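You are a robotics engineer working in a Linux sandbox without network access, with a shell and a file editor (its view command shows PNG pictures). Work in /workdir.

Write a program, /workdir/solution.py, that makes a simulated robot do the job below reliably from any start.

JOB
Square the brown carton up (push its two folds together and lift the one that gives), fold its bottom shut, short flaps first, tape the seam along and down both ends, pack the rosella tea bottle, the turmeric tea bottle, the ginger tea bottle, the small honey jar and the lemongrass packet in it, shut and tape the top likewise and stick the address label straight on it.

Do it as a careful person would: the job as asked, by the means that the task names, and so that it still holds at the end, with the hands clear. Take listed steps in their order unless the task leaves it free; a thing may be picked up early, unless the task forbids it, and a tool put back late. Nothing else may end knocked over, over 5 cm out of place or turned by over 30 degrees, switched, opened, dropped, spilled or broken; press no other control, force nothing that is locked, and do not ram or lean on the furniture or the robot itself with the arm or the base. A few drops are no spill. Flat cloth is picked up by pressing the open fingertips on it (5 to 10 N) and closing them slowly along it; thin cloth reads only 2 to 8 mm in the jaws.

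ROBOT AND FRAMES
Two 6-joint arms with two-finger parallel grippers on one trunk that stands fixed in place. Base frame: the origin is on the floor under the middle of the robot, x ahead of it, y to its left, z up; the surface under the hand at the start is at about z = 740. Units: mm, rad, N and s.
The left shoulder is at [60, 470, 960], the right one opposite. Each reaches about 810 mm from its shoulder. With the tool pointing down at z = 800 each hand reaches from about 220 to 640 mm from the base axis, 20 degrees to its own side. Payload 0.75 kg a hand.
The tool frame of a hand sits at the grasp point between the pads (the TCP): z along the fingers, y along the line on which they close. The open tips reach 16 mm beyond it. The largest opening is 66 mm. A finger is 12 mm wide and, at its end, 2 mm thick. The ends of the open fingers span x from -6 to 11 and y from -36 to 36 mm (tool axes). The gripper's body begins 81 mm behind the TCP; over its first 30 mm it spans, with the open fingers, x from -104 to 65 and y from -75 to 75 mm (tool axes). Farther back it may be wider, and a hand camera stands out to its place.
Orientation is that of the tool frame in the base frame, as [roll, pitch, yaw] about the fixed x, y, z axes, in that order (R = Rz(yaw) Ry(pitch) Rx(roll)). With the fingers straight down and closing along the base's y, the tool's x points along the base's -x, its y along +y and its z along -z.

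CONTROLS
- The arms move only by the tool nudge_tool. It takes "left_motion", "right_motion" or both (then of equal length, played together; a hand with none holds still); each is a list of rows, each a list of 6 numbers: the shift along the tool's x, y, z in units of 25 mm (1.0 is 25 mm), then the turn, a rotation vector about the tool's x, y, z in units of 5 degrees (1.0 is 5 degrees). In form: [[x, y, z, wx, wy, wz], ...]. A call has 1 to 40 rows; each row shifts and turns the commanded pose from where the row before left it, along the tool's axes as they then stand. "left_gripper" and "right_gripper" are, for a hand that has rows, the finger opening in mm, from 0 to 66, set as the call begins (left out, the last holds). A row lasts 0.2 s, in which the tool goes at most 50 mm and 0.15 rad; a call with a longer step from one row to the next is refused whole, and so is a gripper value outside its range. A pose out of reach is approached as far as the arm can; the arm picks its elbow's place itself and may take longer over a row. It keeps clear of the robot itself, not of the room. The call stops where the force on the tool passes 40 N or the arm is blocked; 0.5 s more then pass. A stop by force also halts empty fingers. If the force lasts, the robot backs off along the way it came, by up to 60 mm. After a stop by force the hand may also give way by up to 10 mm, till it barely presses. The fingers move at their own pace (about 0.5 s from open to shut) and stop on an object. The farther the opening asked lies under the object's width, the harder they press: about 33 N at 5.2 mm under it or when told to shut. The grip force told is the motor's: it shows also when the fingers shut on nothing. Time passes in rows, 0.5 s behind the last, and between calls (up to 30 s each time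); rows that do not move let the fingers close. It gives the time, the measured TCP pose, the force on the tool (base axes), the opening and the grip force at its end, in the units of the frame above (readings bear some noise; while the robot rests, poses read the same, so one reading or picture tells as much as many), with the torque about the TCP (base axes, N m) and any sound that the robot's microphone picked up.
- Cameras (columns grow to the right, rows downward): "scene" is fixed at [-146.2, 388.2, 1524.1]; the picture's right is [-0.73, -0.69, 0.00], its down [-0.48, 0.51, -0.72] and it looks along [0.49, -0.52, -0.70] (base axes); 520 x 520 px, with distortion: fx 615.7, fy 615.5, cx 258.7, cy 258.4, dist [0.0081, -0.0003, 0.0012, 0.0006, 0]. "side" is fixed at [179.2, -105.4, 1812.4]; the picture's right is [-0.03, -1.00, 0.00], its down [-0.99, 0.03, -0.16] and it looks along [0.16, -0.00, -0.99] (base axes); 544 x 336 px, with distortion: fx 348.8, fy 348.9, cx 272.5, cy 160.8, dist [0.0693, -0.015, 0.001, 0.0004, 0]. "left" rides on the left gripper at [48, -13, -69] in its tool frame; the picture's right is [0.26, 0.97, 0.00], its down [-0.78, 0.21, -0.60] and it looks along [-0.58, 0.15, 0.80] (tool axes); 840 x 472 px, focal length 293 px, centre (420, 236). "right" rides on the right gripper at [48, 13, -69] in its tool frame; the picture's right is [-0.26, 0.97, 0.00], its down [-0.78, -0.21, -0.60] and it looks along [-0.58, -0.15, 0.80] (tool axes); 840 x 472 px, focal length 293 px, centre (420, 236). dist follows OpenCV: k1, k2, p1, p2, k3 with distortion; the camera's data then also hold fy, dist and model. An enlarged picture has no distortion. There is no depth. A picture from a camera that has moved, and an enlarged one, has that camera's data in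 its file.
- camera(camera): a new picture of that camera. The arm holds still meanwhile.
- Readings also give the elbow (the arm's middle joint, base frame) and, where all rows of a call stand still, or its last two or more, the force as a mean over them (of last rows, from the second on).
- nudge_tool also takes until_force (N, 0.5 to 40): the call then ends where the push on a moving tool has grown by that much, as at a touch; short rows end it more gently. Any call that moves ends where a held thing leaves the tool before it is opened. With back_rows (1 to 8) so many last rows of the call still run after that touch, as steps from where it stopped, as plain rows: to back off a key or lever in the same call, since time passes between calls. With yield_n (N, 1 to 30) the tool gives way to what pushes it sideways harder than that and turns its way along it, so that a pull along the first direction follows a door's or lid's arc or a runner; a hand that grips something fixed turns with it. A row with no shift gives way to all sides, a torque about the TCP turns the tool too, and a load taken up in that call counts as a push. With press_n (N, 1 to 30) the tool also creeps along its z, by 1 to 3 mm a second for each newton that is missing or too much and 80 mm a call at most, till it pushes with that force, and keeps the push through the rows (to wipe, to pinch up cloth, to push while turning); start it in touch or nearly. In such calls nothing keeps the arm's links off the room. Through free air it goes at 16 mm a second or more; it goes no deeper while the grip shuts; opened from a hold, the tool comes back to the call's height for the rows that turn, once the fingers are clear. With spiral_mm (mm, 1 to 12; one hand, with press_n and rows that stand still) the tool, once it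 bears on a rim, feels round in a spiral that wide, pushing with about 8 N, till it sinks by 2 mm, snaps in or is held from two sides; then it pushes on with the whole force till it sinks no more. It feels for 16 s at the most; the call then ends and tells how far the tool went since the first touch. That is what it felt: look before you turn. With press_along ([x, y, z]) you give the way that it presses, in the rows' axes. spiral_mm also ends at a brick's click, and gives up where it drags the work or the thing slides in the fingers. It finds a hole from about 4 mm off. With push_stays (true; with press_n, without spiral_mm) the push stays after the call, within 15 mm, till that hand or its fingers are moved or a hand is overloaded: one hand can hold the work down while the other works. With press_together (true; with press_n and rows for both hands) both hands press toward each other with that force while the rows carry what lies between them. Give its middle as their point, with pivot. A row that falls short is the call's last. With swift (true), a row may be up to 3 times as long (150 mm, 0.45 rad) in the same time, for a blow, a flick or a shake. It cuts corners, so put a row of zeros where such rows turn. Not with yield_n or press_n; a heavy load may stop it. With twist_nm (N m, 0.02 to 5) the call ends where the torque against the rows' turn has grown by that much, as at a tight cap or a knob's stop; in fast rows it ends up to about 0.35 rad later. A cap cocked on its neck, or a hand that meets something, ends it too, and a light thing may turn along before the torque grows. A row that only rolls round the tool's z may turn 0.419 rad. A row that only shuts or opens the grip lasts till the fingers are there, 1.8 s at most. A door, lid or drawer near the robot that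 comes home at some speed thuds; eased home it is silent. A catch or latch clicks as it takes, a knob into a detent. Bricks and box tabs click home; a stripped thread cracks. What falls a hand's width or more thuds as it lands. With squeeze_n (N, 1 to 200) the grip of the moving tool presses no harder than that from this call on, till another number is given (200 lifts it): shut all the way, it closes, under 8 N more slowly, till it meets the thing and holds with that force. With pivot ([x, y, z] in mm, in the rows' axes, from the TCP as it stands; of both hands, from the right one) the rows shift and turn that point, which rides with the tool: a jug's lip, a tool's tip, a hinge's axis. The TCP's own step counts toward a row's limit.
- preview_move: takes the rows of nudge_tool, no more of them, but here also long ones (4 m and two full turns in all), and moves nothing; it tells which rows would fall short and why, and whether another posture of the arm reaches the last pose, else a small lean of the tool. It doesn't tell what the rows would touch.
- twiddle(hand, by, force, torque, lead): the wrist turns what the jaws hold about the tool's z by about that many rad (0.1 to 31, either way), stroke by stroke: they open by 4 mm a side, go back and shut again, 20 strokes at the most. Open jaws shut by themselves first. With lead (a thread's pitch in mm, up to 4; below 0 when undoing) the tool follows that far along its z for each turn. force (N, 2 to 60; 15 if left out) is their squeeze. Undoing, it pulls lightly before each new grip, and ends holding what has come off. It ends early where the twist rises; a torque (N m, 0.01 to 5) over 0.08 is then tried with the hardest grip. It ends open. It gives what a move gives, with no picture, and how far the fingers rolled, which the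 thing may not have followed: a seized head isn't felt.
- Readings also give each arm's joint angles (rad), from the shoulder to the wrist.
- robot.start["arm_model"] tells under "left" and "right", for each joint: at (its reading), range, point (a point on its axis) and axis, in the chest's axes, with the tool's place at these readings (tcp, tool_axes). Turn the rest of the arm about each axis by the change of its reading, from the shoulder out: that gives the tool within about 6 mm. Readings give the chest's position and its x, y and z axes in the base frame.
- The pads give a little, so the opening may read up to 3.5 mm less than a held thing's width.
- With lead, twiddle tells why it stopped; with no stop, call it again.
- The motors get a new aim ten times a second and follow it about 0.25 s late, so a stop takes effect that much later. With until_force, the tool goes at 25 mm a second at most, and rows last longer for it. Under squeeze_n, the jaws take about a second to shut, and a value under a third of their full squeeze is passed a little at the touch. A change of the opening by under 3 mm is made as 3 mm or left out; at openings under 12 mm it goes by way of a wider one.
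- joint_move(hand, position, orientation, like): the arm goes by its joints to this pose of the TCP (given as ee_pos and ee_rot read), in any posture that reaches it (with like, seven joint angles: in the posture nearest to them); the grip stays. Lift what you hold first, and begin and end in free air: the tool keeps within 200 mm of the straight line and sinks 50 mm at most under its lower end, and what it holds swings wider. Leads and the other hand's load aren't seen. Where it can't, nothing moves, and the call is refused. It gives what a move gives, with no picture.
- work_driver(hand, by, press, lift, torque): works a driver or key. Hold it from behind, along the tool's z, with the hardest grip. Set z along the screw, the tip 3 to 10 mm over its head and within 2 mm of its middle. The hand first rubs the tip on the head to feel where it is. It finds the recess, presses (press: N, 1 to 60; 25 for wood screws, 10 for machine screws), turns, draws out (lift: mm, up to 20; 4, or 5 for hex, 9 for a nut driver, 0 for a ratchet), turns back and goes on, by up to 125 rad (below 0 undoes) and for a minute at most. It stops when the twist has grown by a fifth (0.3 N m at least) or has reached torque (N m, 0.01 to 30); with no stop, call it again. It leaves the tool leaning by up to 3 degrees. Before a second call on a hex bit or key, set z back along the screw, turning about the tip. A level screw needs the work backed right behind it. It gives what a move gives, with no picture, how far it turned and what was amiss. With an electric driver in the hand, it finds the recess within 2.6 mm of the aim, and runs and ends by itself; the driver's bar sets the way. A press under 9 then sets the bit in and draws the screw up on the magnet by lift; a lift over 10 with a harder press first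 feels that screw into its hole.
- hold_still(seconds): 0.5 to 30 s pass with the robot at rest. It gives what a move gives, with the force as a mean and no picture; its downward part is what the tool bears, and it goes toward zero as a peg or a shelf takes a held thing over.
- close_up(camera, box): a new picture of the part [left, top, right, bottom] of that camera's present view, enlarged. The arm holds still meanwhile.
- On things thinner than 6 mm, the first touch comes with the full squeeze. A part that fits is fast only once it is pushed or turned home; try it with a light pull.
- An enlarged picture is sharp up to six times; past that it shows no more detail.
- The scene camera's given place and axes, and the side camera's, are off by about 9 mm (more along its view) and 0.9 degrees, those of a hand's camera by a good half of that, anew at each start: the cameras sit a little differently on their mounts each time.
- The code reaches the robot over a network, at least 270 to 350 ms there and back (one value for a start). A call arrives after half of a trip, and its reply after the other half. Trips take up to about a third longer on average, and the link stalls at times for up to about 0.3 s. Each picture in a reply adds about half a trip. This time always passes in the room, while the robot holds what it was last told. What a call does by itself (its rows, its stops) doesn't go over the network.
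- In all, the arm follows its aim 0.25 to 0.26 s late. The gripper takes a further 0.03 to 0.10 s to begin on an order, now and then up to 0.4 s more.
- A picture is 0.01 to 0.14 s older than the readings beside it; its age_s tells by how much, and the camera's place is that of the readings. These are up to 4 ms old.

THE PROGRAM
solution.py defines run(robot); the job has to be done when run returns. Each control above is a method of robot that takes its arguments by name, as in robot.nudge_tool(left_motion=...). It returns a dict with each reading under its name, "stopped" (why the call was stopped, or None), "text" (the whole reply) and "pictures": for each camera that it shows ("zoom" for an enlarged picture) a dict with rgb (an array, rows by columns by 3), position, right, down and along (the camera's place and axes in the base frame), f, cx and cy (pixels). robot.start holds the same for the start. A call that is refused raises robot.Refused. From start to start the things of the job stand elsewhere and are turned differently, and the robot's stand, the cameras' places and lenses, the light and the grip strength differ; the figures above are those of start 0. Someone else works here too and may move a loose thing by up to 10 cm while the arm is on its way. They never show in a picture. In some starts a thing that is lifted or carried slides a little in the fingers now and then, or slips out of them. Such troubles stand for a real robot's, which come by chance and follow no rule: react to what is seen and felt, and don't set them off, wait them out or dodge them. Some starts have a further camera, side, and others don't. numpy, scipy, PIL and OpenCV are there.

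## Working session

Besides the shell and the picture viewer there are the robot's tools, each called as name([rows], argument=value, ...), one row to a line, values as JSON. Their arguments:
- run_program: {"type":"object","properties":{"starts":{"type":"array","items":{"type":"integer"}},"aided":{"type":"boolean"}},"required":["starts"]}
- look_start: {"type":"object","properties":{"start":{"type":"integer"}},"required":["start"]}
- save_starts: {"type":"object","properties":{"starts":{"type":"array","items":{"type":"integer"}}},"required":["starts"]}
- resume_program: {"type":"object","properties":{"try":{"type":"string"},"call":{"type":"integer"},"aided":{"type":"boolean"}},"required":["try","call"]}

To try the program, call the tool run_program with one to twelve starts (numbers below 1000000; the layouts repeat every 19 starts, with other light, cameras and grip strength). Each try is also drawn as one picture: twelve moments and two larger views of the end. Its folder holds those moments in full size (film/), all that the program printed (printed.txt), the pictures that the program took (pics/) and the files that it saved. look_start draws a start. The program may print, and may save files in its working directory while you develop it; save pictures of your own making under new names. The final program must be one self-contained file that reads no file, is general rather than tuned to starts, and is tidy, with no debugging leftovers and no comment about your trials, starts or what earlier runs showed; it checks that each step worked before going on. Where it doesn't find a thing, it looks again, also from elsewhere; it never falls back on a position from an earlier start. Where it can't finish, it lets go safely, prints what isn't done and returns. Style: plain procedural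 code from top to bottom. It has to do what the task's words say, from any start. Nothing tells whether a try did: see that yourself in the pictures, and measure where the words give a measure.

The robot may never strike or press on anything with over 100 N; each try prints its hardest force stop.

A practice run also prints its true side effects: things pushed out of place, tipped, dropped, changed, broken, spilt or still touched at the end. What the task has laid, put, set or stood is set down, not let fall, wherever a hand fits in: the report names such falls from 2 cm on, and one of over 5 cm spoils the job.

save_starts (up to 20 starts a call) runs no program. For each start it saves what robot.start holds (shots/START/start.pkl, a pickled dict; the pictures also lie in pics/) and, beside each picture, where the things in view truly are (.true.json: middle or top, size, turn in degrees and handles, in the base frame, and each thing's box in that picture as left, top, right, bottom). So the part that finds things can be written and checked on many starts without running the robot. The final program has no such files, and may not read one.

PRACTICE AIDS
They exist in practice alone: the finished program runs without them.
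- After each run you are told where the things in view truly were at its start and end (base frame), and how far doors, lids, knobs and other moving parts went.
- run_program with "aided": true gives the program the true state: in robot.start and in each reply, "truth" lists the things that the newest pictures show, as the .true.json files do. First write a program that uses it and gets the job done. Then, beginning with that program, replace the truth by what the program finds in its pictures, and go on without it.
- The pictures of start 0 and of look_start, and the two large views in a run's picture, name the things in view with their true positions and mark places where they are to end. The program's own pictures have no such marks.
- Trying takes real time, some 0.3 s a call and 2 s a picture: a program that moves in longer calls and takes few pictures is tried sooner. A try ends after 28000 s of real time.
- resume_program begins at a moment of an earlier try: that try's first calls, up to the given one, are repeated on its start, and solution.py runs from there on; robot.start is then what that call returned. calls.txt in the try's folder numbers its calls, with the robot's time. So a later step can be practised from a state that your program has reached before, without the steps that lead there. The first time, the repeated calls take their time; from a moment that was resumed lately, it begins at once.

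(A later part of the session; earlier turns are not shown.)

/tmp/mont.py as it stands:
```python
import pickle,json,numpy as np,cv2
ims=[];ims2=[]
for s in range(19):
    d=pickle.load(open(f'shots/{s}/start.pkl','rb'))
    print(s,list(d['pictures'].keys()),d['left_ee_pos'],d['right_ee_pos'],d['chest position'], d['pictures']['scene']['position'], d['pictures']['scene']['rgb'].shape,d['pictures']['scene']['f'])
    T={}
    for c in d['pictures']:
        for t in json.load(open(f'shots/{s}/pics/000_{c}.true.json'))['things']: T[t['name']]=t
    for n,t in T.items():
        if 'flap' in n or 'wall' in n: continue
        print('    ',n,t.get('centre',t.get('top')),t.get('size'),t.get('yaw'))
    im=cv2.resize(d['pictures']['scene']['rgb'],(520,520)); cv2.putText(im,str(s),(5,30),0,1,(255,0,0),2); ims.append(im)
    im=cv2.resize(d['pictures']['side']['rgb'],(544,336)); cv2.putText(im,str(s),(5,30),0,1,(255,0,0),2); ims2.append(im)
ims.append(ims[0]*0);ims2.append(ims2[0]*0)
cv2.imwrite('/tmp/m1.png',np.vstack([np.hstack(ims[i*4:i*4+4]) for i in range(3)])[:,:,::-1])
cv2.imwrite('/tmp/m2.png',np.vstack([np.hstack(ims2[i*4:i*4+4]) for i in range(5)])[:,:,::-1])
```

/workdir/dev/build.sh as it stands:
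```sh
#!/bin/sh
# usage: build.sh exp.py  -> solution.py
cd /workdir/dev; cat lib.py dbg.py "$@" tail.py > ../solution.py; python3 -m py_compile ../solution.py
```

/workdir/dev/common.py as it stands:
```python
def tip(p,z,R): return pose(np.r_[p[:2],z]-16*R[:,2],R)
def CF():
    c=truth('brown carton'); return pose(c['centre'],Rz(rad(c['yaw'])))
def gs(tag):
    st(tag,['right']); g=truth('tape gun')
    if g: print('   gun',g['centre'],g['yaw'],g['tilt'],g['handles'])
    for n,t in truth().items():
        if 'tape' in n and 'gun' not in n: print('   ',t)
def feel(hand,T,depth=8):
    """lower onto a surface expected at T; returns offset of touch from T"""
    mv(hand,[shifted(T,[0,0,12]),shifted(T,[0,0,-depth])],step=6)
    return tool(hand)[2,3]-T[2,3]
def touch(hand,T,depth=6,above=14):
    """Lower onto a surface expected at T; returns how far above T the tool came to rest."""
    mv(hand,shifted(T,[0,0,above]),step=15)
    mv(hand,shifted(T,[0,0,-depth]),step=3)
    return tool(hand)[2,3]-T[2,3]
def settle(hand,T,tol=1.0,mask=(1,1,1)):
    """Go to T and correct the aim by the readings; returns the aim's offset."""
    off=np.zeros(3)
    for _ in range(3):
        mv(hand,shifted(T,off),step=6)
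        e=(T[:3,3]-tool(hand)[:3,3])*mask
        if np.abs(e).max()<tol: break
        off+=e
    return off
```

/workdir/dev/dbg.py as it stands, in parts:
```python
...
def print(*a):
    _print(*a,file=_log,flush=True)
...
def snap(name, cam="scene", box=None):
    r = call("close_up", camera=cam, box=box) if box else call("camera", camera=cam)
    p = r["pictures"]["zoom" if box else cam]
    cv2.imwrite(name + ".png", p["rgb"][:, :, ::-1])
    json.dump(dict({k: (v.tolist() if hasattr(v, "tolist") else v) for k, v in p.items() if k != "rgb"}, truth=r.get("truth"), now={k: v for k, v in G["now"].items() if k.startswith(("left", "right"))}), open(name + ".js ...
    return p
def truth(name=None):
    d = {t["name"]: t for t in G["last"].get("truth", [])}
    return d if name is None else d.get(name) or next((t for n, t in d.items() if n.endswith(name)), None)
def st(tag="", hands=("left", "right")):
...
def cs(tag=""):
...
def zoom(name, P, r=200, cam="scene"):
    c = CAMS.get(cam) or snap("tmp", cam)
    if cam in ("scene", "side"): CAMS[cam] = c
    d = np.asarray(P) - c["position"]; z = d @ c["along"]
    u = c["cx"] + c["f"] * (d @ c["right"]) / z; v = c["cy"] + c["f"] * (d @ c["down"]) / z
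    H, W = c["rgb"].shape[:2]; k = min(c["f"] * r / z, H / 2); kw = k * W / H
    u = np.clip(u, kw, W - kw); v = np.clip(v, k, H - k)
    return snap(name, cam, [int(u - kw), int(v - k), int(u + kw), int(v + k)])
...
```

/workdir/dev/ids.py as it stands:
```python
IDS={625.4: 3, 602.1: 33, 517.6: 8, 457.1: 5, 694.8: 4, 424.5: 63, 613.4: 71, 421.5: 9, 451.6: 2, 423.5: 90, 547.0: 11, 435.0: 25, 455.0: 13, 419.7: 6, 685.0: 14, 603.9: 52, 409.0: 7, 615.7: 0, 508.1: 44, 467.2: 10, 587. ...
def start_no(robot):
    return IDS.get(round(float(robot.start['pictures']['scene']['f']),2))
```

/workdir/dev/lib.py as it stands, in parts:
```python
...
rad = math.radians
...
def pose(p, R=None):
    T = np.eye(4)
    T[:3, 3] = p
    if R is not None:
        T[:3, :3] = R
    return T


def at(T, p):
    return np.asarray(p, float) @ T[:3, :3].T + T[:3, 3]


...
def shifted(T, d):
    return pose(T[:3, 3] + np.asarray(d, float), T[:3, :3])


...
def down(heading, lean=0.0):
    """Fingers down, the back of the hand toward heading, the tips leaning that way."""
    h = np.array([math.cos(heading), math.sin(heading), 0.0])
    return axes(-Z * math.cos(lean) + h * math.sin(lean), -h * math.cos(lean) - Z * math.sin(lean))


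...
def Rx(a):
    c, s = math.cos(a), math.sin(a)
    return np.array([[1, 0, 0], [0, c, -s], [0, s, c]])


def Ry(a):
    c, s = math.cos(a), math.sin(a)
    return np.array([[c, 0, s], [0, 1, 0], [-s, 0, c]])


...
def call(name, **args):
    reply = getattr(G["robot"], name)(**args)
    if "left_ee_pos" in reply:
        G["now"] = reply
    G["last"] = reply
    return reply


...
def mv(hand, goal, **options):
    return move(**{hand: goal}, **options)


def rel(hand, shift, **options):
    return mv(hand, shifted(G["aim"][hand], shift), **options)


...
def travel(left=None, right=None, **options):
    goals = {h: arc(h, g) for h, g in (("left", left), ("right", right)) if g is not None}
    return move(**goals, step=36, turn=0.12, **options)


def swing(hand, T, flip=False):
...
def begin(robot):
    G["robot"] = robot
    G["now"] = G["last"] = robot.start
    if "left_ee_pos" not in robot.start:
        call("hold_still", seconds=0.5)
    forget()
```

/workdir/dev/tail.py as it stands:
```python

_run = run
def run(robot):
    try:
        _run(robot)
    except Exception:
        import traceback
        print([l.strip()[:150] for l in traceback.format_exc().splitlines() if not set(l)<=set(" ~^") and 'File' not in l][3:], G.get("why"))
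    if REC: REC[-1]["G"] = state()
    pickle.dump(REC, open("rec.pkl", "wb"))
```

View /tmp/a.png

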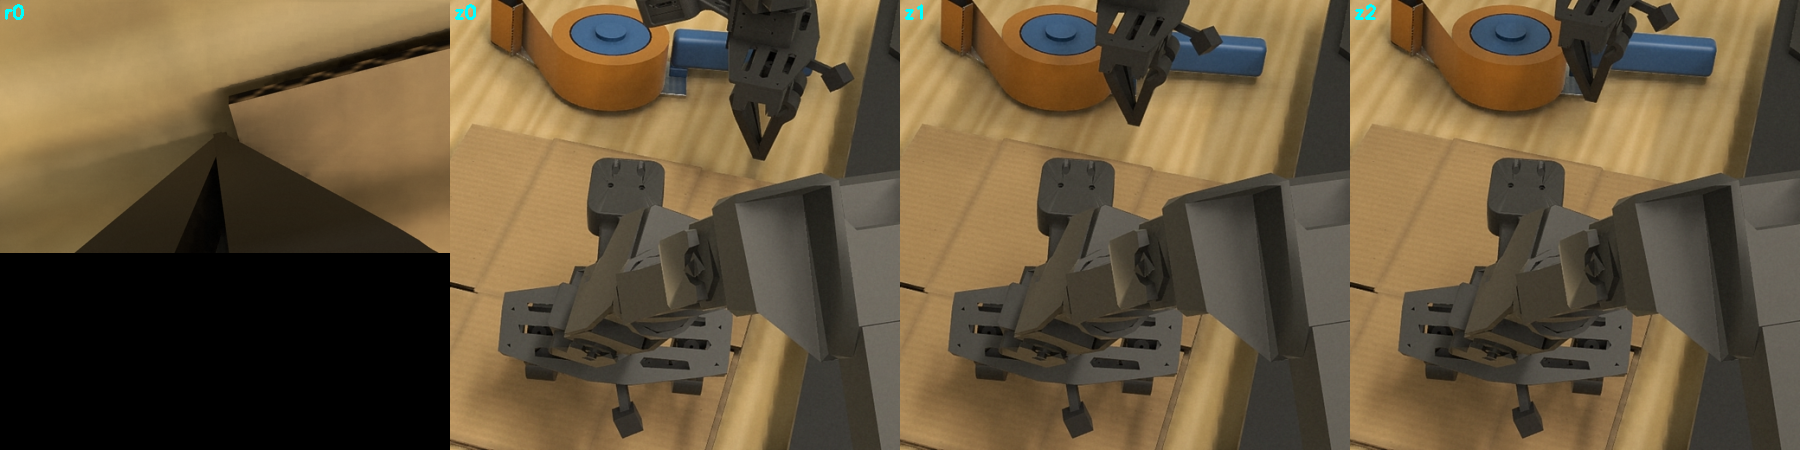

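```bash
cd /workdir/dev; cat > e8.py <<'E'
def start2():
    swing('left',pose([330,150,950],down(rad(-60)))); swing('right',pose([350,-300,950],down(rad(30))))
def finger(p,z,R,side,w=66):
    """pose with the tip of one finger (side = +-1 along tool y) at p"""
    return pose(np.r_[p[:2],z]-R@[0,side*w/2,16],R)
def edge(end,lean,drag=0):
    start2()
    if drag:
        R=down(0); T=tip(at(CF(),[75,0,0]),752,R)
        travel(right=shifted(T,[0,0,40]),grip=66); dz=touch('right',T,2); rel('right',[drag,0,0],step=6); st('drag',['right']); rel('right',[0,0,70])
    C=CF()
    RL=down(rad(-88),rad(40))
    P=at(C,[20,20*end,0]); U=135
    RR=Ry(rad(lean*end))@down(rad(90 if end>0 else -90)); side=-1
    print(RR@[0,side,0])
    if end<0: RR=Ry(rad(lean*end))@down(rad(90)); side=1
    travel(left=tip(P,850,RL),right=finger(at(C,[U,156*end,0]),790,RR,side),grip=66); st('over')
    dz=touch('left',tip(P,753,RL),4); mv('left',tip(P,753+dz,RL),push=[0,0,-16],rest=2); st('l',['left'])
    T=finger(at(C,[U,156*end,0]),740,RR,side); dz=touch('right',T,3); st('touch',['right'])
    off=settle('right',shifted(T,[0,0,dz+3])); st('hov',['right']); print(dz,off)
    C=CF(); cs()
    off=off+[0,0,dz]
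    def arcp(a,r=72): return shifted(finger(at(C,[U,end*(65.5+r*math.cos(rad(a))),0]),743+r*math.sin(rad(a)),RR,side),off)
    mv('right',arcp(0),step=3); st('in',['right']); cs()
    snap('r0','right',[220,100,620,325])
    for a,r in ((6,72),(12,71),(20,69),(30,65),(45,58),(70,55),(90,55),(105,55)):
        mv('right',arcp(a,r),step=4); st(f'a{a}',['right']); cs()
        if a==30: zoom('z0',at(C,[120,60*end,30]),180)
    zoom('z1',at(C,[120,60*end,30]),180); cs()
    mv('right',arcp(60,110),step=10); cs('released')
    call('hold_still',seconds=5); zoom('z2',at(C,[120,60*end,30]),180); cs()
def run(robot):
    n=start_no(robot)
    begin(robot)
    edge(*{14:(1,20),33:(-1,16,35)}[n])
E
./build.sh ids.py common.py e8.py; python3 -c "
from lib import *
np.set_printoptions(precision=2,suppress=True)
for end in (1,-1): print(Ry(rad(20*end))@down(rad(90)))"
```

```text
[[-0.   -0.94 -0.34]
 [-1.    0.    0.  ]
 [ 0.    0.34 -0.94]]
[[-0.   -0.94  0.34]
 [-1.    0.    0.  ]
 [-0.   -0.34 -0.94]]
```

run_program(starts=[14,33], aided=true)

```text
start 14: the program ran to its end; ended at 47 s after 27 calls; force stops 0; side effects: order carton left top is still touched; picture: runs/021_start14/film.png
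truly, at the start (base frame, mm): brown carton middle [363.0, -75.0, 742.0], turned -90.0 degrees; rosella tea bottle middle [421.0, 278.0, 795.0], turned 113.0 degrees; brown carton inside top [303.0, -75.0, 818.0], turned -90.0 degrees; turmeric tea bottle middle [247.0, 180.0, 795.0], turned -92.0 degrees; ginger tea bottle middle [251.0, 255.0, 795.0], turned -106.0 degrees; small honey jar middle [316.0, 140.0, 772.0], turned 88.0 degrees; lemongrass packet middle [334.0, 259.0, 770.0], turned 87.0 degrees; address label middle [478.0, 175.0, 815.0], turned -90.0 degrees; brown carton left wall middle [363.0, -40.0, 748.0], turned to 2.0 degrees (shut 90.0, open 0.0); brown carton left bottom flap middle [263.0, -40.0, 748.0], turned to 0.0 degrees (shut 90.0, open 0.0); brown carton front bottom flap middle [259.0, -75.0, 742.0], turned to 0.0 degrees (shut 90.0, open 0.0); brown carton left top flap middle [463.0, -40.0, 748.0], turned to 0.0 degrees (shut 90.0, open 0.0); brown carton front top flap middle [467.0, -75.0, 742.0], turned to 0.0 degrees (shut 90.0, open 0.0); brown carton back wall middle [363.0, -225.0, 751.0], turned to 178.0 degrees (shut 90.0, open 0.0); brown carton back bottom flap middle [259.0, -225.0, 751.0], turned to 0.0 degrees (shut 90.0, open 0.0); brown carton back top flap middle [467.0, -225.0, 751.0], turned to 0.0 degrees (shut 90.0, open 0.0)
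truly, at the end (base frame, mm): brown carton middle [360.0, -75.0, 742.0], turned -92.0 degrees; rosella tea bottle middle [421.0, 278.0, 795.0], turned 113.0 degrees; brown carton inside top [300.0, -72.0, 818.0], turned -92.0 degrees; turmeric tea bottle middle [247.0, 180.0, 795.0], turned -92.0 degrees; ginger tea bottle middle [251.0, 255.0, 795.0], turned -106.0 degrees; small honey jar middle [316.0, 140.0, 772.0], turned 88.0 degrees; lemongrass packet middle [334.0, 259.0, 770.0], turned 87.0 degrees; address label middle [478.0, 175.0, 815.0], turned -90.0 degrees; brown carton left wall middle [361.0, -40.0, 748.0], turned to 2.0 degrees (shut 90.0, open 0.0); brown carton front top flap middle [464.0, -79.0, 742.0], turned to -0.0 degrees (shut 90.0, open 0.0); brown carton left top flap middle [461.0, -44.0, 748.0], turned to 0.3 degrees (shut 90.0, open 0.0); brown carton back top flap middle [457.0, -229.0, 751.0], turned to 0.5 degrees (shut 90.0, open 0.0); brown carton front bottom flap middle [256.0, -70.0, 742.0], turned to 0.0 degrees (shut 90.0, open 0.0); brown carton left bottom flap middle [261.0, -36.0, 748.0], turned to 0.0 degrees (shut 90.0, open 0.0); brown carton back wall middle [354.0, -224.0, 751.0], turned to 178.0 degrees (shut 90.0, open 0.0); brown carton back bottom flap middle [250.0, -220.0, 751.0], turned to 0.0 degrees (shut 90.0, open 0.0)
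truly, parts that move: brown carton left wall turns from 90 (shut) to 0 (open) degrees: 2 at the start, 2 to 2 on the way, 2 at the end; brown carton left bottom flap turns from 90 (shut) to 0 (open) degrees: 0 at the start, 0 to 0 on the way, 0 at the end; brown carton front bottom flap turns from 90 (shut) to 0 (open) degrees: 0 at the start, 0 to 0 on the way, 0 at the end; brown carton left top flap turns from 90 (shut) to 0 (open) degrees: 0 at the start, 0 to 0.3 on the way, 0.3 at the end; brown carton front top flap turns from 90 (shut) to 0 (open) degrees: 0 at the start, 0 to 0 on the way, -0 at the end; brown carton back wall turns from 90 (shut) to 0 (open) degrees: 178 at the start, 178 to 178 on the way, 178 at the end; brown carton back bottom flap turns from 90 (shut) to 0 (open) degrees: 0 at the start, 0 to 0 on the way, 0 at the end; brown carton back top flap turns from 90 (shut) to 0 (open) degrees: 0 at the start, -8.5 to 0.5 on the way, 0.5 at the end

start 33: the program ran to its end; ended at 55 s after 32 calls; force stops 0; side effects: order carton left is still touched; picture: runs/021_start33/film.png
truly, at the start (base frame, mm): brown carton middle [363.0, -75.0, 742.0], turned -90.0 degrees; rosella tea bottle middle [421.0, 278.0, 795.0], turned 113.0 degrees; brown carton inside top [303.0, -75.0, 818.0], turned -90.0 degrees; turmeric tea bottle middle [247.0, 180.0, 795.0], turned -92.0 degrees; ginger tea bottle middle [251.0, 255.0, 795.0], turned -106.0 degrees; small honey jar middle [316.0, 140.0, 772.0], turned 88.0 degrees; lemongrass packet middle [334.0, 259.0, 770.0], turned 87.0 degrees; address label middle [478.0, 175.0, 815.0], turned -90.0 degrees; brown carton left wall middle [363.0, -40.0, 748.0], turned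 to 2.0 degrees (shut 90.0, open 0.0); brown carton left bottom flap middle [263.0, -40.0, 748.0], turned to 0.0 degrees (shut 90.0, open 0.0); brown carton front bottom flap middle [259.0, -75.0, 742.0], turned to 0.0 degrees (shut 90.0, open 0.0); brown carton left top flap middle [463.0, -40.0, 748.0], turned to 0.0 degrees (shut 90.0, open 0.0); brown carton front top flap middle [467.0, -75.0, 742.0], turned to 0.0 degrees (shut 90.0, open 0.0); brown carton back wall middle [363.0, -225.0, 751.0], turned to 178.0 degrees (shut 90.0, open 0.0); brown carton back bottom flap middle [259.0, -225.0, 751.0], turned to 0.0 degrees (shut 90.0, open 0.0); label feeder middle [504.0, 175.0, 777.0], turned -90.0 degrees
truly, at the end (base frame, mm): brown carton middle [391.0, -69.0, 742.0], turned -89.0 degrees; rosella tea bottle middle [421.0, 278.0, 795.0], turned 113.0 degrees; brown carton inside top [332.0, -69.0, 818.0], turned -89.0 degrees; turmeric tea bottle middle [247.0, 180.0, 795.0], turned -92.0 degrees; ginger tea bottle middle [251.0, 255.0, 795.0], turned -106.0 degrees; small honey jar middle [316.0, 140.0, 772.0], turned 88.0 degrees; lemongrass packet middle [334.0, 259.0, 770.0], turned 87.0 degrees; address label middle [478.0, 175.0, 815.0], turned -90.0 degrees; brown carton left wall middle [391.0, -34.0, 748.0], turned to 2.0 degrees (shut 90.0, open 0.0); brown carton front bottom flap middle [288.0, -70.0, 742.0], turned to 0.0 degrees (shut 90.0, open 0.0); brown carton left bottom flap middle [291.0, -35.0, 748.0], turned to 0.0 degrees (shut 90.0, open 0.0); brown carton front top flap middle [495.0, -67.0, 742.0], turned to 0.0 degrees (shut 90.0, open 0.0); brown carton left top flap middle [491.0, -32.0, 748.0], turned to 0.0 degrees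 (shut 90.0, open 0.0); brown carton back bottom flap middle [289.0, -220.0, 751.0], turned to 0.0 degrees (shut 90.0, open 0.0); brown carton back wall middle [393.0, -219.0, 751.0], turned to 178.0 degrees (shut 90.0, open 0.0); brown carton back top flap middle [497.0, -217.0, 751.0], turned to 0.0 degrees (shut 90.0, open 0.0)
truly, parts that move: brown carton left wall turns from 90 (shut) to 0 (open) degrees: 2 at the start, 2 to 2 on the way, 2 at the end; brown carton left bottom flap turns from 90 (shut) to 0 (open) degrees: 0 at the start, 0 to 0 on the way, 0 at the end; brown carton front bottom flap turns from 90 (shut) to 0 (open) degrees: 0 at the start, 0 to 0 on the way, 0 at the end; brown carton left top flap turns from 90 (shut) to 0 (open) degrees: 0 at the start, 0 to 0 on the way, 0 at the end; brown carton front top flap turns from 90 (shut) to 0 (open) degrees: 0 at the start, 0 to 0 on the way, 0 at the end; brown carton back wall turns from 90 (shut) to 0 (open) degrees: 178 at the start, 178 to 178 on the way, 178 at the end; brown carton back bottom flap turns from 90 (shut) to 0 (open) degrees: 0 at the start, 0 to 0 on the way, 0 at the end; brown carton back top flap turns from 90 (shut) to 0 (open) degrees: 0 at the start, 0 to 0 on the way, 0 at the end
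```

```bash
cd /workdir/dev; ./log; ./mont.py -c 4 -w 450 'r0' 'z*'
```

```text
## /workdir/runs/021_start14
[0.9 -0. -0.3]
over t=7 |l [383 -84 862] e=[0.6 0.6 -0.7] F=[-7 9 2] g=66 |r [493 -210 815] e=[-0.2 -0.1 -1.2] F=[-11 -6 0] g=66
l t=13 |l [382 -84 762] e=[-0.8 0.9 -0.9] F=[7 -10 9] g=66
touch t=17 |r [493 -211 768] e=[-0.4 -0.8 4.5] F=[-14 -8 12] g=65
hov t=20 |r [494 -210 772] e=[1.4 -0.3 0.1] F=[14 6 -4] g=66
1.478253337678325 [-1.4 0.3 -0.1]
 C=[363 -75 742] -90/0 lt=0.3 lw=2
in t=22 |r [477 -210 774] e=[3.5 -0.8 3.6] F=[15 7 -5] g=66
 C=[363 -75 742] -90/0 bt=-0.6 lt=0.3 lw=2
a6 t=24 |r [475 -212 779] e=[1.7 -1.8 0.9] F=[8 3 -6] g=66
 C=[362 -75 742] -91/0 bt=-4 lt=0.3 lw=2
a12 t=26 |r [474 -212 785] e=[2.7 -2.2 -0.5] F=[14 7 -8] g=66
 C=[362 -75 742] -91/0 bt=-8.5 lt=0.3 lw=2
a20 t=27 |r [468 -211 796] e=[1.1 -1.6 1.2] F=[11 6 -4] g=66
 C=[360 -75 742] -92/0 bt=0.5 lt=0.3 lw=2
a30 t=29 |r [459 -210 805] e=[0.8 0. 1.5] F=[11 6 -4] g=66
 C=[360 -75 742] -92/0 bt=0.5 lt=0.3 lw=2
a45 t=32 |r [444 -210 814] e=[1. 0.1 2.3] F=[11 5 -4] g=66
 C=[360 -75 742] -92/0 bt=0.5 lt=0.3 lw=2
a70 t=34 |r [420 -210 825] e=[-0.1 -0.4 2.2] F=[9 6 -3] g=66
 C=[360 -75 742] -92/0 bt=0.5 lt=0.3 lw=2
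a90 t=36 |r [402 -209 827] e=[0.6 0.7 1.4] F=[9 5 -3] g=66
 C=[360 -75 742] -92/0 bt=0.5 lt=0.3 lw=2
a105 t=38 |r [387 -210 825] e=[0.1 -0.4 1.3] F=[8 4 -2] g=66
 C=[360 -75 742] -92/0 bt=0.5 lt=0.3 lw=2
 C=[360 -75 742] -92/0 bt=0.5 lt=0.3 lw=2
released C=[360 -75 742] -92/0 bt=0.5 lt=0.3 lw=2
 C=[360 -75 742] -92/0 bt=0.5 lt=0.3 lw=2
## /workdir/runs/021_start33
drag t=12 |r [392 -143 769] e=[-5.6 7. 3.4] F=[-9 -5 10] g=66
[-1. -0. -0.3]
over t=18 |l [371 -77 860] e=[0.4 2.3 -1.8] F=[-6 9 2] g=66 |r [265 -206 814] e=[0. 0.9 -0.6] F=[3 5 -4] g=66
l t=23 |l [370 -78 762] e=[-1.3 1.6 -1.1] F=[3 -4 9] g=66
touch t=26 |r [264 -207 786] e=[0. 0. 0.] F=[-1 -2 3] g=66 STOP right hand out of reach, approached as far as the arm can <right hand out of reach, approached as far as the arm can: row 2 (row 2: the arm would meet the robot's body; short by 3.0 mm and 0.0 rad)>
hov t=29 |r [265 -207 788] e=[2.2 4.1 2.6] F=[3 5 -4] g=66
21.123780123025995 [-2.1 -4.4 -2.8]
 C=[391 -69 742] -89/0 lw=2
in t=31 |r [282 -208 788] e=[0.8 2.4 1.9] F=[-4 -4 2] g=66
 C=[391 -69 742] -89/0 lw=2
a6 t=33 |r [283 -208 795] e=[1.2 2.6 1.8] F=[0 0 -5] g=66
 C=[391 -69 742] -89/0 lw=2
a12 t=34 |r [285 -208 802] e=[1.5 2.7 1.8] F=[-1 0 -5] g=66
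 C=[391 -69 742] -89/0 lw=2
a20 t=35 |r [289 -208 811] e=[0.9 2.8 1.5] F=[1 1 -5] g=66
 C=[391 -69 742] -89/0 lw=2
a30 t=37 |r [297 -207 820] e=[0.5 3.2 2.2] F=[0 0 -5] g=66
 C=[391 -69 742] -89/0 lw=2
a45 t=40 |r [312 -207 829] e=[0.3 3.4 2.6] F=[0 -1 -5] g=66
 C=[391 -69 742] -89/0 lw=2
a70 t=42 |r [334 -207 840] e=[0.2 3.2 2.3] F=[-4 -5 1] g=66
 C=[391 -69 742] -89/0 lw=2
a90 t=44 |r [354 -206 844] e=[0.5 3.2 2.8] F=[-4 -4 0] g=66
 C=[391 -69 742] -89/0 lw=2
a105 t=45 |r [368 -206 842] e=[0.2 3.5 3.1] F=[-4 -4 0] g=66
 C=[391 -69 742] -89/0 lw=2
 C=[391 -69 742] -89/0 lw=2
released C=[391 -69 742] -89/0 lw=2
 C=[391 -69 742] -89/0 lw=2
['/workdir/runs/021_start14', '/workdir/runs/021_start33'] 8
```

View /tmp/a.png

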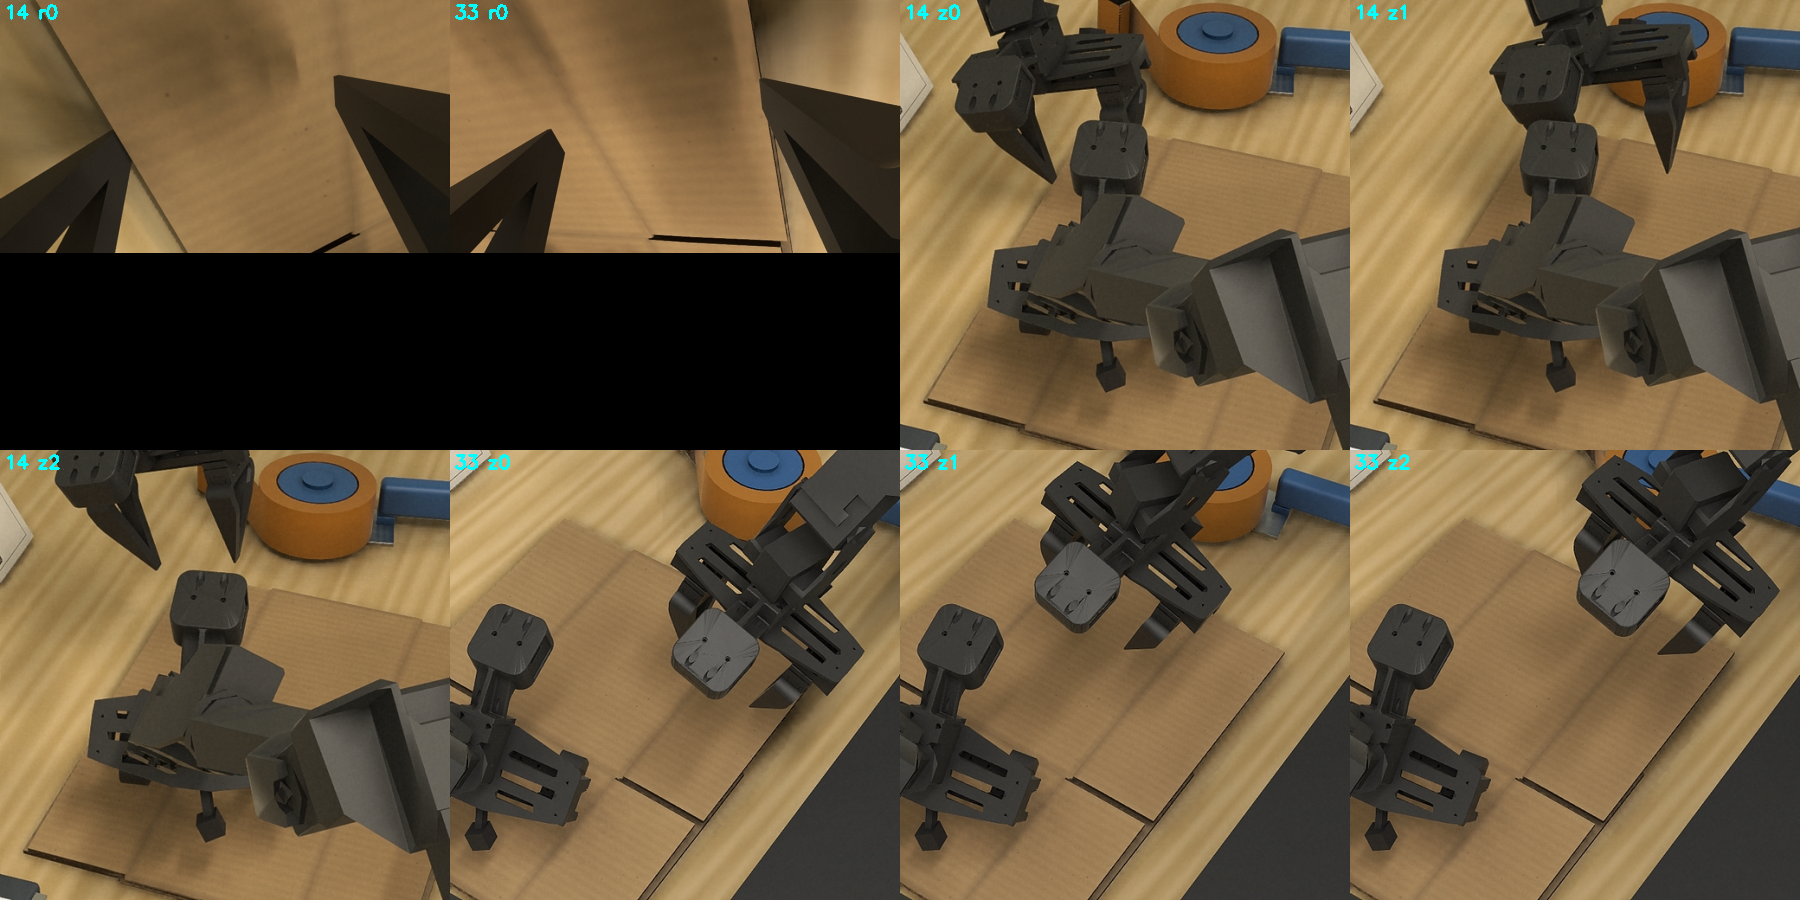

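```bash
cd /workdir/dev; cat >> common.py <<'E'
def start2():
    swing('left',pose([330,150,950],down(rad(-60)))); swing('right',pose([350,-300,950],down(rad(30))))
def finger(p,z,R,side,w=66):
    """pose with the tip of one finger (side = +-1 along tool y) at p"""
    return pose(np.r_[p[:2],z]-R@[0,side*w/2,16],R)
def ang(name):
    t=truth(name); return t['now'] if t else None
E
cat > e8.py <<'E'
def pin(P,push=20,lean=40):
    RL=down(rad(-88),rad(lean))
    dz=touch('left',tip(P,753,RL),4); mv('left',tip(P,753+dz,RL),push=[0,0,-push],rest=2); st('l',['left'])
def edge(lean,U):
    start2(); C=CF()
    RL=down(rad(-88),rad(42)); P=at(C,[50,10,0])
    RR=Ry(rad(lean))@down(rad(90)); side=-1
    travel(left=tip(P,850,RL),right=finger(at(C,[U,156,0]),790,RR,side),grip=66)
    pin(P,25,42)
    T=finger(at(C,[U,156,0]),740,RR,side); dz=touch('right',T,3); st('touch',['right'])
    off=settle('right',shifted(T,[0,0,dz+2]))+[0,0,dz]
    C=CF(); cs()
    def arcp(a,r=72): return shifted(finger(at(C,[U,65.5+r*math.cos(rad(a)),0]),741+r*math.sin(rad(a)),RR,side),off)
    mv('right',arcp(0,70),step=3); st('in',['right']); cs()
    for a,r in ((4,70),(8,69),(11,68),(14,67),(17,66),(20,65),(25,63),(30,60),(45,55),(70,52),(90,52),(105,52)):
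        mv('right',arcp(a,r),step=4); st(f'a{a}',['right']); cs()
        if a==11: zoom('z0',at(C,[140,120,10]),100); snap('r0','right',[220,100,620,325]); cs()
    zoom('z1',at(C,[120,60,30]),180); cs()
    mv('right',arcp(60,100),step=10); cs('released')
    call('hold_still',seconds=5); zoom('z2',at(C,[120,60,30]),180); cs()
def sandwich(lean):
    start2(); C=CF()
    RL=down(rad(-88),rad(40)); P=at(C,[15,80,0])
    RR=Rx(rad(lean))@down(0); side=-1
    travel(left=tip(P,850,RL),right=finger(at(C,[268,125,0]),790,RR,side),grip=66)
    pin(P,22)
    T=finger(at(C,[268,125,0]),740,RR,side); dz=touch('right',T,3); st('touch',['right'])
    off=settle('right',shifted(T,[0,0,dz+2]))+[0,0,dz]
    C=CF(); cs()
    def arcp(a,u=246,r=60): return shifted(finger(at(C,[u,63+r*math.cos(rad(a)),0]),741+r*math.sin(rad(a)),RR,side),off)
    mv('right',arcp(0),step=3); st('in',['right']); cs()
    for a in (4,8,12,16,20,25,30,45,60,75):
        mv('right',arcp(a,244),step=4); st(f'a{a}',['right']); cs()
        if a==12: zoom('z0',at(C,[220,100,10]),100); snap('r0','right',[220,100,620,325]); cs()
    zoom('z1',at(C,[160,60,30]),180); cs()
    rel('right',[0,-30,0],step=10); cs('released')
    call('hold_still',seconds=5); zoom('z2',at(C,[160,60,30]),180); cs()
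def run(robot):
    n=start_no(robot)
    begin(robot)
    {14:lambda:edge(30,150),33:lambda:sandwich(28)}[n]()
E
./build.sh ids.py common.py e8.py
```

```text
(no output)
```

run_program(starts=[14,33], aided=true)

```text
start 14: the program ran to its end; ended at 50 s after 29 calls; force stops 0; side effects: order carton left is still touched; picture: runs/022_start14/film.png
truly, at the start (base frame, mm): brown carton middle [363.0, -75.0, 742.0], turned -90.0 degrees; rosella tea bottle middle [421.0, 278.0, 795.0], turned 113.0 degrees; brown carton inside top [303.0, -75.0, 818.0], turned -90.0 degrees; turmeric tea bottle middle [247.0, 180.0, 795.0], turned -92.0 degrees; ginger tea bottle middle [251.0, 255.0, 795.0], turned -106.0 degrees; small honey jar middle [316.0, 140.0, 772.0], turned 88.0 degrees; lemongrass packet middle [334.0, 259.0, 770.0], turned 87.0 degrees; address label middle [478.0, 175.0, 815.0], turned -90.0 degrees; brown carton left wall middle [363.0, -40.0, 748.0], turned to 2.0 degrees (shut 90.0, open 0.0); brown carton left bottom flap middle [263.0, -40.0, 748.0], turned to 0.0 degrees (shut 90.0, open 0.0); brown carton front bottom flap middle [259.0, -75.0, 742.0], turned to 0.0 degrees (shut 90.0, open 0.0); brown carton left top flap middle [463.0, -40.0, 748.0], turned to 0.0 degrees (shut 90.0, open 0.0); brown carton front top flap middle [467.0, -75.0, 742.0], turned to 0.0 degrees (shut 90.0, open 0.0); brown carton back wall middle [363.0, -225.0, 751.0], turned to 178.0 degrees (shut 90.0, open 0.0); brown carton back bottom flap middle [259.0, -225.0, 751.0], turned to 0.0 degrees (shut 90.0, open 0.0); brown carton back top flap middle [467.0, -225.0, 751.0], turned to 0.0 degrees (shut 90.0, open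 0.0)
truly, at the end (base frame, mm): brown carton middle [358.0, -76.0, 742.0], turned -95.0 degrees; rosella tea bottle middle [421.0, 278.0, 795.0], turned 113.0 degrees; brown carton inside top [298.0, -71.0, 819.0], turned -95.0 degrees; turmeric tea bottle middle [247.0, 180.0, 795.0], turned -92.0 degrees; ginger tea bottle middle [251.0, 255.0, 795.0], turned -106.0 degrees; small honey jar middle [316.0, 140.0, 772.0], turned 88.0 degrees; lemongrass packet middle [334.0, 259.0, 770.0], turned 87.0 degrees; address label middle [478.0, 175.0, 815.0], turned -90.0 degrees; brown carton left wall middle [361.0, -41.0, 748.0], turned to 2.0 degrees (shut 90.0, open 0.0); brown carton back top flap middle [442.0, -233.0, 773.0], turned to -34.7 degrees (shut 90.0, open 0.0); brown carton front top flap middle [461.0, -84.0, 742.0], turned to 0.0 degrees (shut 90.0, open 0.0); brown carton left top flap middle [460.0, -49.0, 748.0], turned to 0.0 degrees (shut 90.0, open 0.0); brown carton back wall middle [345.0, -225.0, 751.0], turned to 178.0 degrees (shut 90.0, open 0.0); brown carton right top flap middle [442.0, -268.0, 744.0], turned to -0.0 degrees (shut 90.0, open 0.0); brown carton front bottom flap middle [254.0, -67.0, 742.0], turned to 0.0 degrees (shut 90.0, open 0.0); brown carton left bottom flap middle [261.0, -32.0, 748.0], turned to 0.0 degrees (shut 90.0, open 0.0)
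truly, parts that move: brown carton left wall turns from 90 (shut) to 0 (open) degrees: 2 at the start, 2 to 2 on the way, 2 at the end; brown carton left bottom flap turns from 90 (shut) to 0 (open) degrees: 0 at the start, 0 to 0 on the way, 0 at the end; brown carton front bottom flap turns from 90 (shut) to 0 (open) degrees: 0 at the start, 0 to 0 on the way, 0 at the end; brown carton left top flap turns from 90 (shut) to 0 (open) degrees: 0 at the start, 0 to 0 on the way, 0 at the end; brown carton front top flap turns from 90 (shut) to 0 (open) degrees: 0 at the start, 0 to 0 on the way, 0 at the end; brown carton back wall turns from 90 (shut) to 0 (open) degrees: 178 at the start, 178 to 178 on the way, 178 at the end; brown carton back bottom flap turns from 90 (shut) to 0 (open) degrees: 0 at the start, 0 to 0 on the way, 0 at the end; brown carton back top flap turns from 90 (shut) to 0 (open) degrees: 0 at the start, -70.3 to 0 on the way, -34.7 at the end

start 33: the program ran to its end; ended at 43 s after 29 calls; force stops 1, the hardest at 40 N; side effects: none; picture: runs/022_start33/film.png
truly, at the start (base frame, mm): brown carton middle [363.0, -75.0, 742.0], turned -90.0 degrees; rosella tea bottle middle [421.0, 278.0, 795.0], turned 113.0 degrees; brown carton inside top [303.0, -75.0, 818.0], turned -90.0 degrees; turmeric tea bottle middle [247.0, 180.0, 795.0], turned -92.0 degrees; ginger tea bottle middle [251.0, 255.0, 795.0], turned -106.0 degrees; small honey jar middle [316.0, 140.0, 772.0], turned 88.0 degrees; lemongrass packet middle [334.0, 259.0, 770.0], turned 87.0 degrees; address label middle [478.0, 175.0, 815.0], turned -90.0 degrees; brown carton left wall middle [363.0, -40.0, 748.0], turned to 2.0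 degrees (shut 90.0, open 0.0); brown carton left bottom flap middle [263.0, -40.0, 748.0], turned to 0.0 degrees (shut 90.0, open 0.0); brown carton front bottom flap middle [259.0, -75.0, 742.0], turned to 0.0 degrees (shut 90.0, open 0.0); brown carton left top flap middle [463.0, -40.0, 748.0], turned to 0.0 degrees (shut 90.0, open 0.0); brown carton front top flap middle [467.0, -75.0, 742.0], turned to 0.0 degrees (shut 90.0, open 0.0); brown carton back wall middle [363.0, -225.0, 751.0], turned to 178.0 degrees (shut 90.0, open 0.0); brown carton back bottom flap middle [259.0, -225.0, 751.0], turned to 0.0 degrees (shut 90.0, open 0.0); label feeder middle [504.0, 175.0, 777.0], turned -90.0 degrees
truly, at the end (base frame, mm): brown carton middle [366.0, -75.0, 742.0], turned -90.0 degrees; rosella tea bottle middle [421.0, 278.0, 795.0], turned 113.0 degrees; brown carton inside top [306.0, -75.0, 819.0], turned -90.0 degrees; turmeric tea bottle middle [247.0, 180.0, 795.0], turned -92.0 degrees; ginger tea bottle middle [251.0, 255.0, 795.0], turned -106.0 degrees; small honey jar middle [316.0, 140.0, 772.0], turned 88.0 degrees; lemongrass packet middle [334.0, 259.0, 770.0], turned 87.0 degrees; address label middle [478.0, 175.0, 815.0], turned -90.0 degrees; brown carton front top flap middle [469.0, -75.0, 742.0], turned to -0.5 degrees (shut 90.0, open 0.0); brown carton left top flap middle [465.0, -40.0, 748.0], turned to 0.9 degrees (shut 90.0, open 0.0); brown carton left wall middle [366.0, -40.0, 748.0], turned to 2.0 degrees (shut 90.0, open 0.0); brown carton right top flap middle [466.0, -260.0, 746.0], turned to 1.0 degrees (shut 90.0, open 0.0); brown carton back top flap middle [470.0, -225.0, 752.0], turned to -1.2 degrees (shut 90.0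, open 0.0); brown carton right wall middle [366.0, -260.0, 745.0], turned to 2.0 degrees (shut 90.0, open 0.0); brown carton back wall middle [366.0, -225.0, 751.0], turned to 178.0 degrees (shut 90.0, open 0.0); blue tape gun middle [372.0, -471.0, 769.0], turned 10.0 degrees
truly, parts that move: brown carton left wall turns from 90 (shut) to 0 (open) degrees: 2 at the start, 2 to 2 on the way, 2 at the end; brown carton left bottom flap turns from 90 (shut) to 0 (open) degrees: 0 at the start, 0 to 0 on the way, 0 at the end; brown carton front bottom flap turns from 90 (shut) to 0 (open) degrees: 0 at the start, 0 to 0.2 on the way, 0.2 at the end; brown carton left top flap turns from 90 (shut) to 0 (open) degrees: 0 at the start, 0 to 1 on the way, 0.9 at the end; brown carton front top flap turns from 90 (shut) to 0 (open) degrees: 0 at the start, -0.6 to 0 on the way, -0.5 at the end; brown carton back wall turns from 90 (shut) to 0 (open) degrees: 178 at the start, 178 to 178 on the way, 178 at the end; brown carton back bottom flap turns from 90 (shut) to 0 (open) degrees: 0 at the start, 0 to 0 on the way, 0 at the end; brown carton back top flap turns from 90 (shut) to 0 (open) degrees: 0 at the start, -2.4 to 0 on the way, -1.2 at the end
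```

```bash
cd /workdir/dev; ./log; ./mont.py -c 4 -w 450 'r0' 'z*'
```

```text
## /workdir/runs/022_start14
l t=14 |l [372 -113 762] e=[-1. 1.4 -1.6] F=[10 -15 20] g=66
touch t=18 |r [500 -226 773] e=[1.4 -0.9 5.2] F=[-4 -3 10] g=65
 C=[364 -76 742] -90/0 lw=2
in t=22 |r [482 -226 776] e=[2.7 -0.3 2.3] F=[17 7 -5] g=66
 C=[364 -76 742] -90/0 lw=2
a4 t=23 |r [481 -226 780] e=[2.5 -0.1 1.9] F=[17 8 -7] g=66
 C=[364 -76 742] -90/0 bt=-3.3 lw=2
a8 t=24 |r [480 -226 785] e=[3.3 -0.5 1.5] F=[18 8 -7] g=66
 C=[364 -76 742] -90/0 bt=-6.6 lw=2
a11 t=25 |r [480 -227 787] e=[3.9 -0.6 0.4] F=[19 8 -6] g=66
 C=[363 -75 742] -91/0 bt=-8.3 lw=2
 C=[363 -75 742] -91/0 bt=-8.3 lw=2
a14 t=28 |r [478 -228 790] e=[3.9 -1.5 0.5] F=[19 8 -7] g=66
 C=[363 -75 742] -91/0 bt=-10.7 lw=2
a17 t=29 |r [476 -228 793] e=[4.4 -2.1 0.] F=[19 8 -7] g=66
 C=[363 -75 742] -91/0 bt=-12.8 lw=2
a20 t=30 |r [475 -229 795] e=[4.9 -2.7 -0.9] F=[20 7 -8] g=66
 C=[362 -75 742] -91/0 bt=-14.4 lw=2
a25 t=31 |r [472 -230 799] e=[5.8 -3.8 -0.9] F=[20 8 -7] g=66
 C=[362 -76 742] -92/0 bt=-17.9 lw=2
a30 t=33 |r [468 -231 804] e=[6.8 -5.2 0.7] F=[19 7 -8] g=66
 C=[361 -76 742] -92/0 bt=-21.8 lw=2
a45 t=34 |r [458 -233 814] e=[9.9 -7.1 2.] F=[19 6 -5] g=66
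 C=[359 -76 742] -93/0 bt=-30.8 lw=2
a70 t=36 |r [439 -235 828] e=[12.2 -9.1 5.5] F=[17 5 -2] g=66
 C=[358 -76 742] -95/0 bt=-47.2 lw=2
a90 t=38 |r [419 -234 830] e=[9.8 -8.4 4.2] F=[16 3 -2] g=66
 C=[358 -76 742] -95/0 bt=-61.1 lw=2
a105 t=40 |r [408 -234 830] e=[12.7 -8.3 6.5] F=[16 4 -1] g=66
 C=[358 -76 742] -95/0 bt=-70.3 lw=2
 C=[358 -76 742] -95/0 bt=-70.3 lw=2
released C=[358 -76 742] -95/0 bt=-34.7 lw=2
 C=[358 -76 742] -95/0 bt=-34.7 lw=2
## /workdir/runs/022_start33
l t=12 |l [444 -79 759] e=[1.9 0.8 -1.7] F=[-8 11 32] g=65
touch t=15 |r [488 -323 771] e=[0.1 -1.8 4.5] F=[-10 -2 13] g=65
 C=[364 -75 742] -90/0 ft=-0.1 lt=0.6 lw=2
in t=20 |r [489 -320 774] e=[0. 0. 0.] F=[-1 0 -1] g=66 STOP stopped in row 1 (left hand): the force on the tool passed its limit at 40 N (the readings
 C=[364 -76 742] -90/0 lt=0.4 lw=2
a4 t=22 |r [492 -310 776] e=[4.9 -12.3 0.6] F=[-2 -5 0] g=66
 C=[365 -76 742] -90/0 bt=-0.1 lt=0.4 lw=2
a8 t=23 |r [493 -310 783] e=[6.2 -11.9 3.6] F=[6 -4 -9] g=66
 C=[365 -76 743] -90/1 bt=-2.4 fb=0.2 ft=-0.6 lt=1 lw=2
a12 t=24 |r [489 -296 792] e=[3.3 1.4 8.] F=[7 2 -6] g=66
 C=[366 -75 742] -90/0 bt=-1.2 fb=0.2 ft=-0.5 lt=0.9 lw=2
 C=[366 -75 742] -90/0 bt=-1.2 fb=0.2 ft=-0.5 lt=0.9 lw=2
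a16 t=27 |r [488 -296 796] e=[3.4 2. 8.4] F=[8 1 -5] g=66
 C=[366 -75 742] -90/0 bt=-1.2 fb=0.2 ft=-0.5 lt=0.9 lw=2
a20 t=28 |r [488 -296 800] e=[3.7 1.7 8.1] F=[8 1 -6] g=66
 C=[366 -75 742] -90/0 bt=-1.2 fb=0.2 ft=-0.5 lt=0.9 lw=2
a25 t=29 |r [486 -296 805] e=[4.4 1.6 8.6] F=[8 2 -5] g=66
 C=[366 -75 742] -90/0 bt=-1.2 fb=0.2 ft=-0.5 lt=0.9 lw=2
a30 t=30 |r [484 -297 808] e=[4.2 0.9 7.1] F=[8 1 -4] g=66
 C=[366 -75 742] -90/0 bt=-1.2 fb=0.2 ft=-0.5 lt=0.9 lw=2
a45 t=32 |r [474 -298 822] e=[4.5 -0.1 8.2] F=[8 1 -5] g=66
 C=[366 -75 742] -90/0 bt=-1.2 fb=0.2 ft=-0.5 lt=0.9 lw=2
a60 t=34 |r [461 -298 832] e=[4. -0.3 8.3] F=[7 1 -3] g=66
 C=[366 -75 742] -90/0 bt=-1.2 fb=0.2 ft=-0.5 lt=0.9 lw=2
a75 t=35 |r [446 -298 837] e=[3.6 -0.2 7.4] F=[8 1 -3] g=66
 C=[366 -75 742] -90/0 bt=-1.2 fb=0.2 ft=-0.5 lt=0.9 lw=2
 C=[366 -75 742] -90/0 bt=-1.2 fb=0.2 ft=-0.5 lt=0.9 lw=2
released C=[366 -75 742] -90/0 bt=-1.2 fb=0.2 ft=-0.5 lt=0.9 lw=2
 C=[366 -75 742] -90/0 bt=-1.2 fb=0.2 ft=-0.5 lt=0.9 lw=2
['/workdir/runs/022_start33', '/workdir/runs/022_start14'] 8
```

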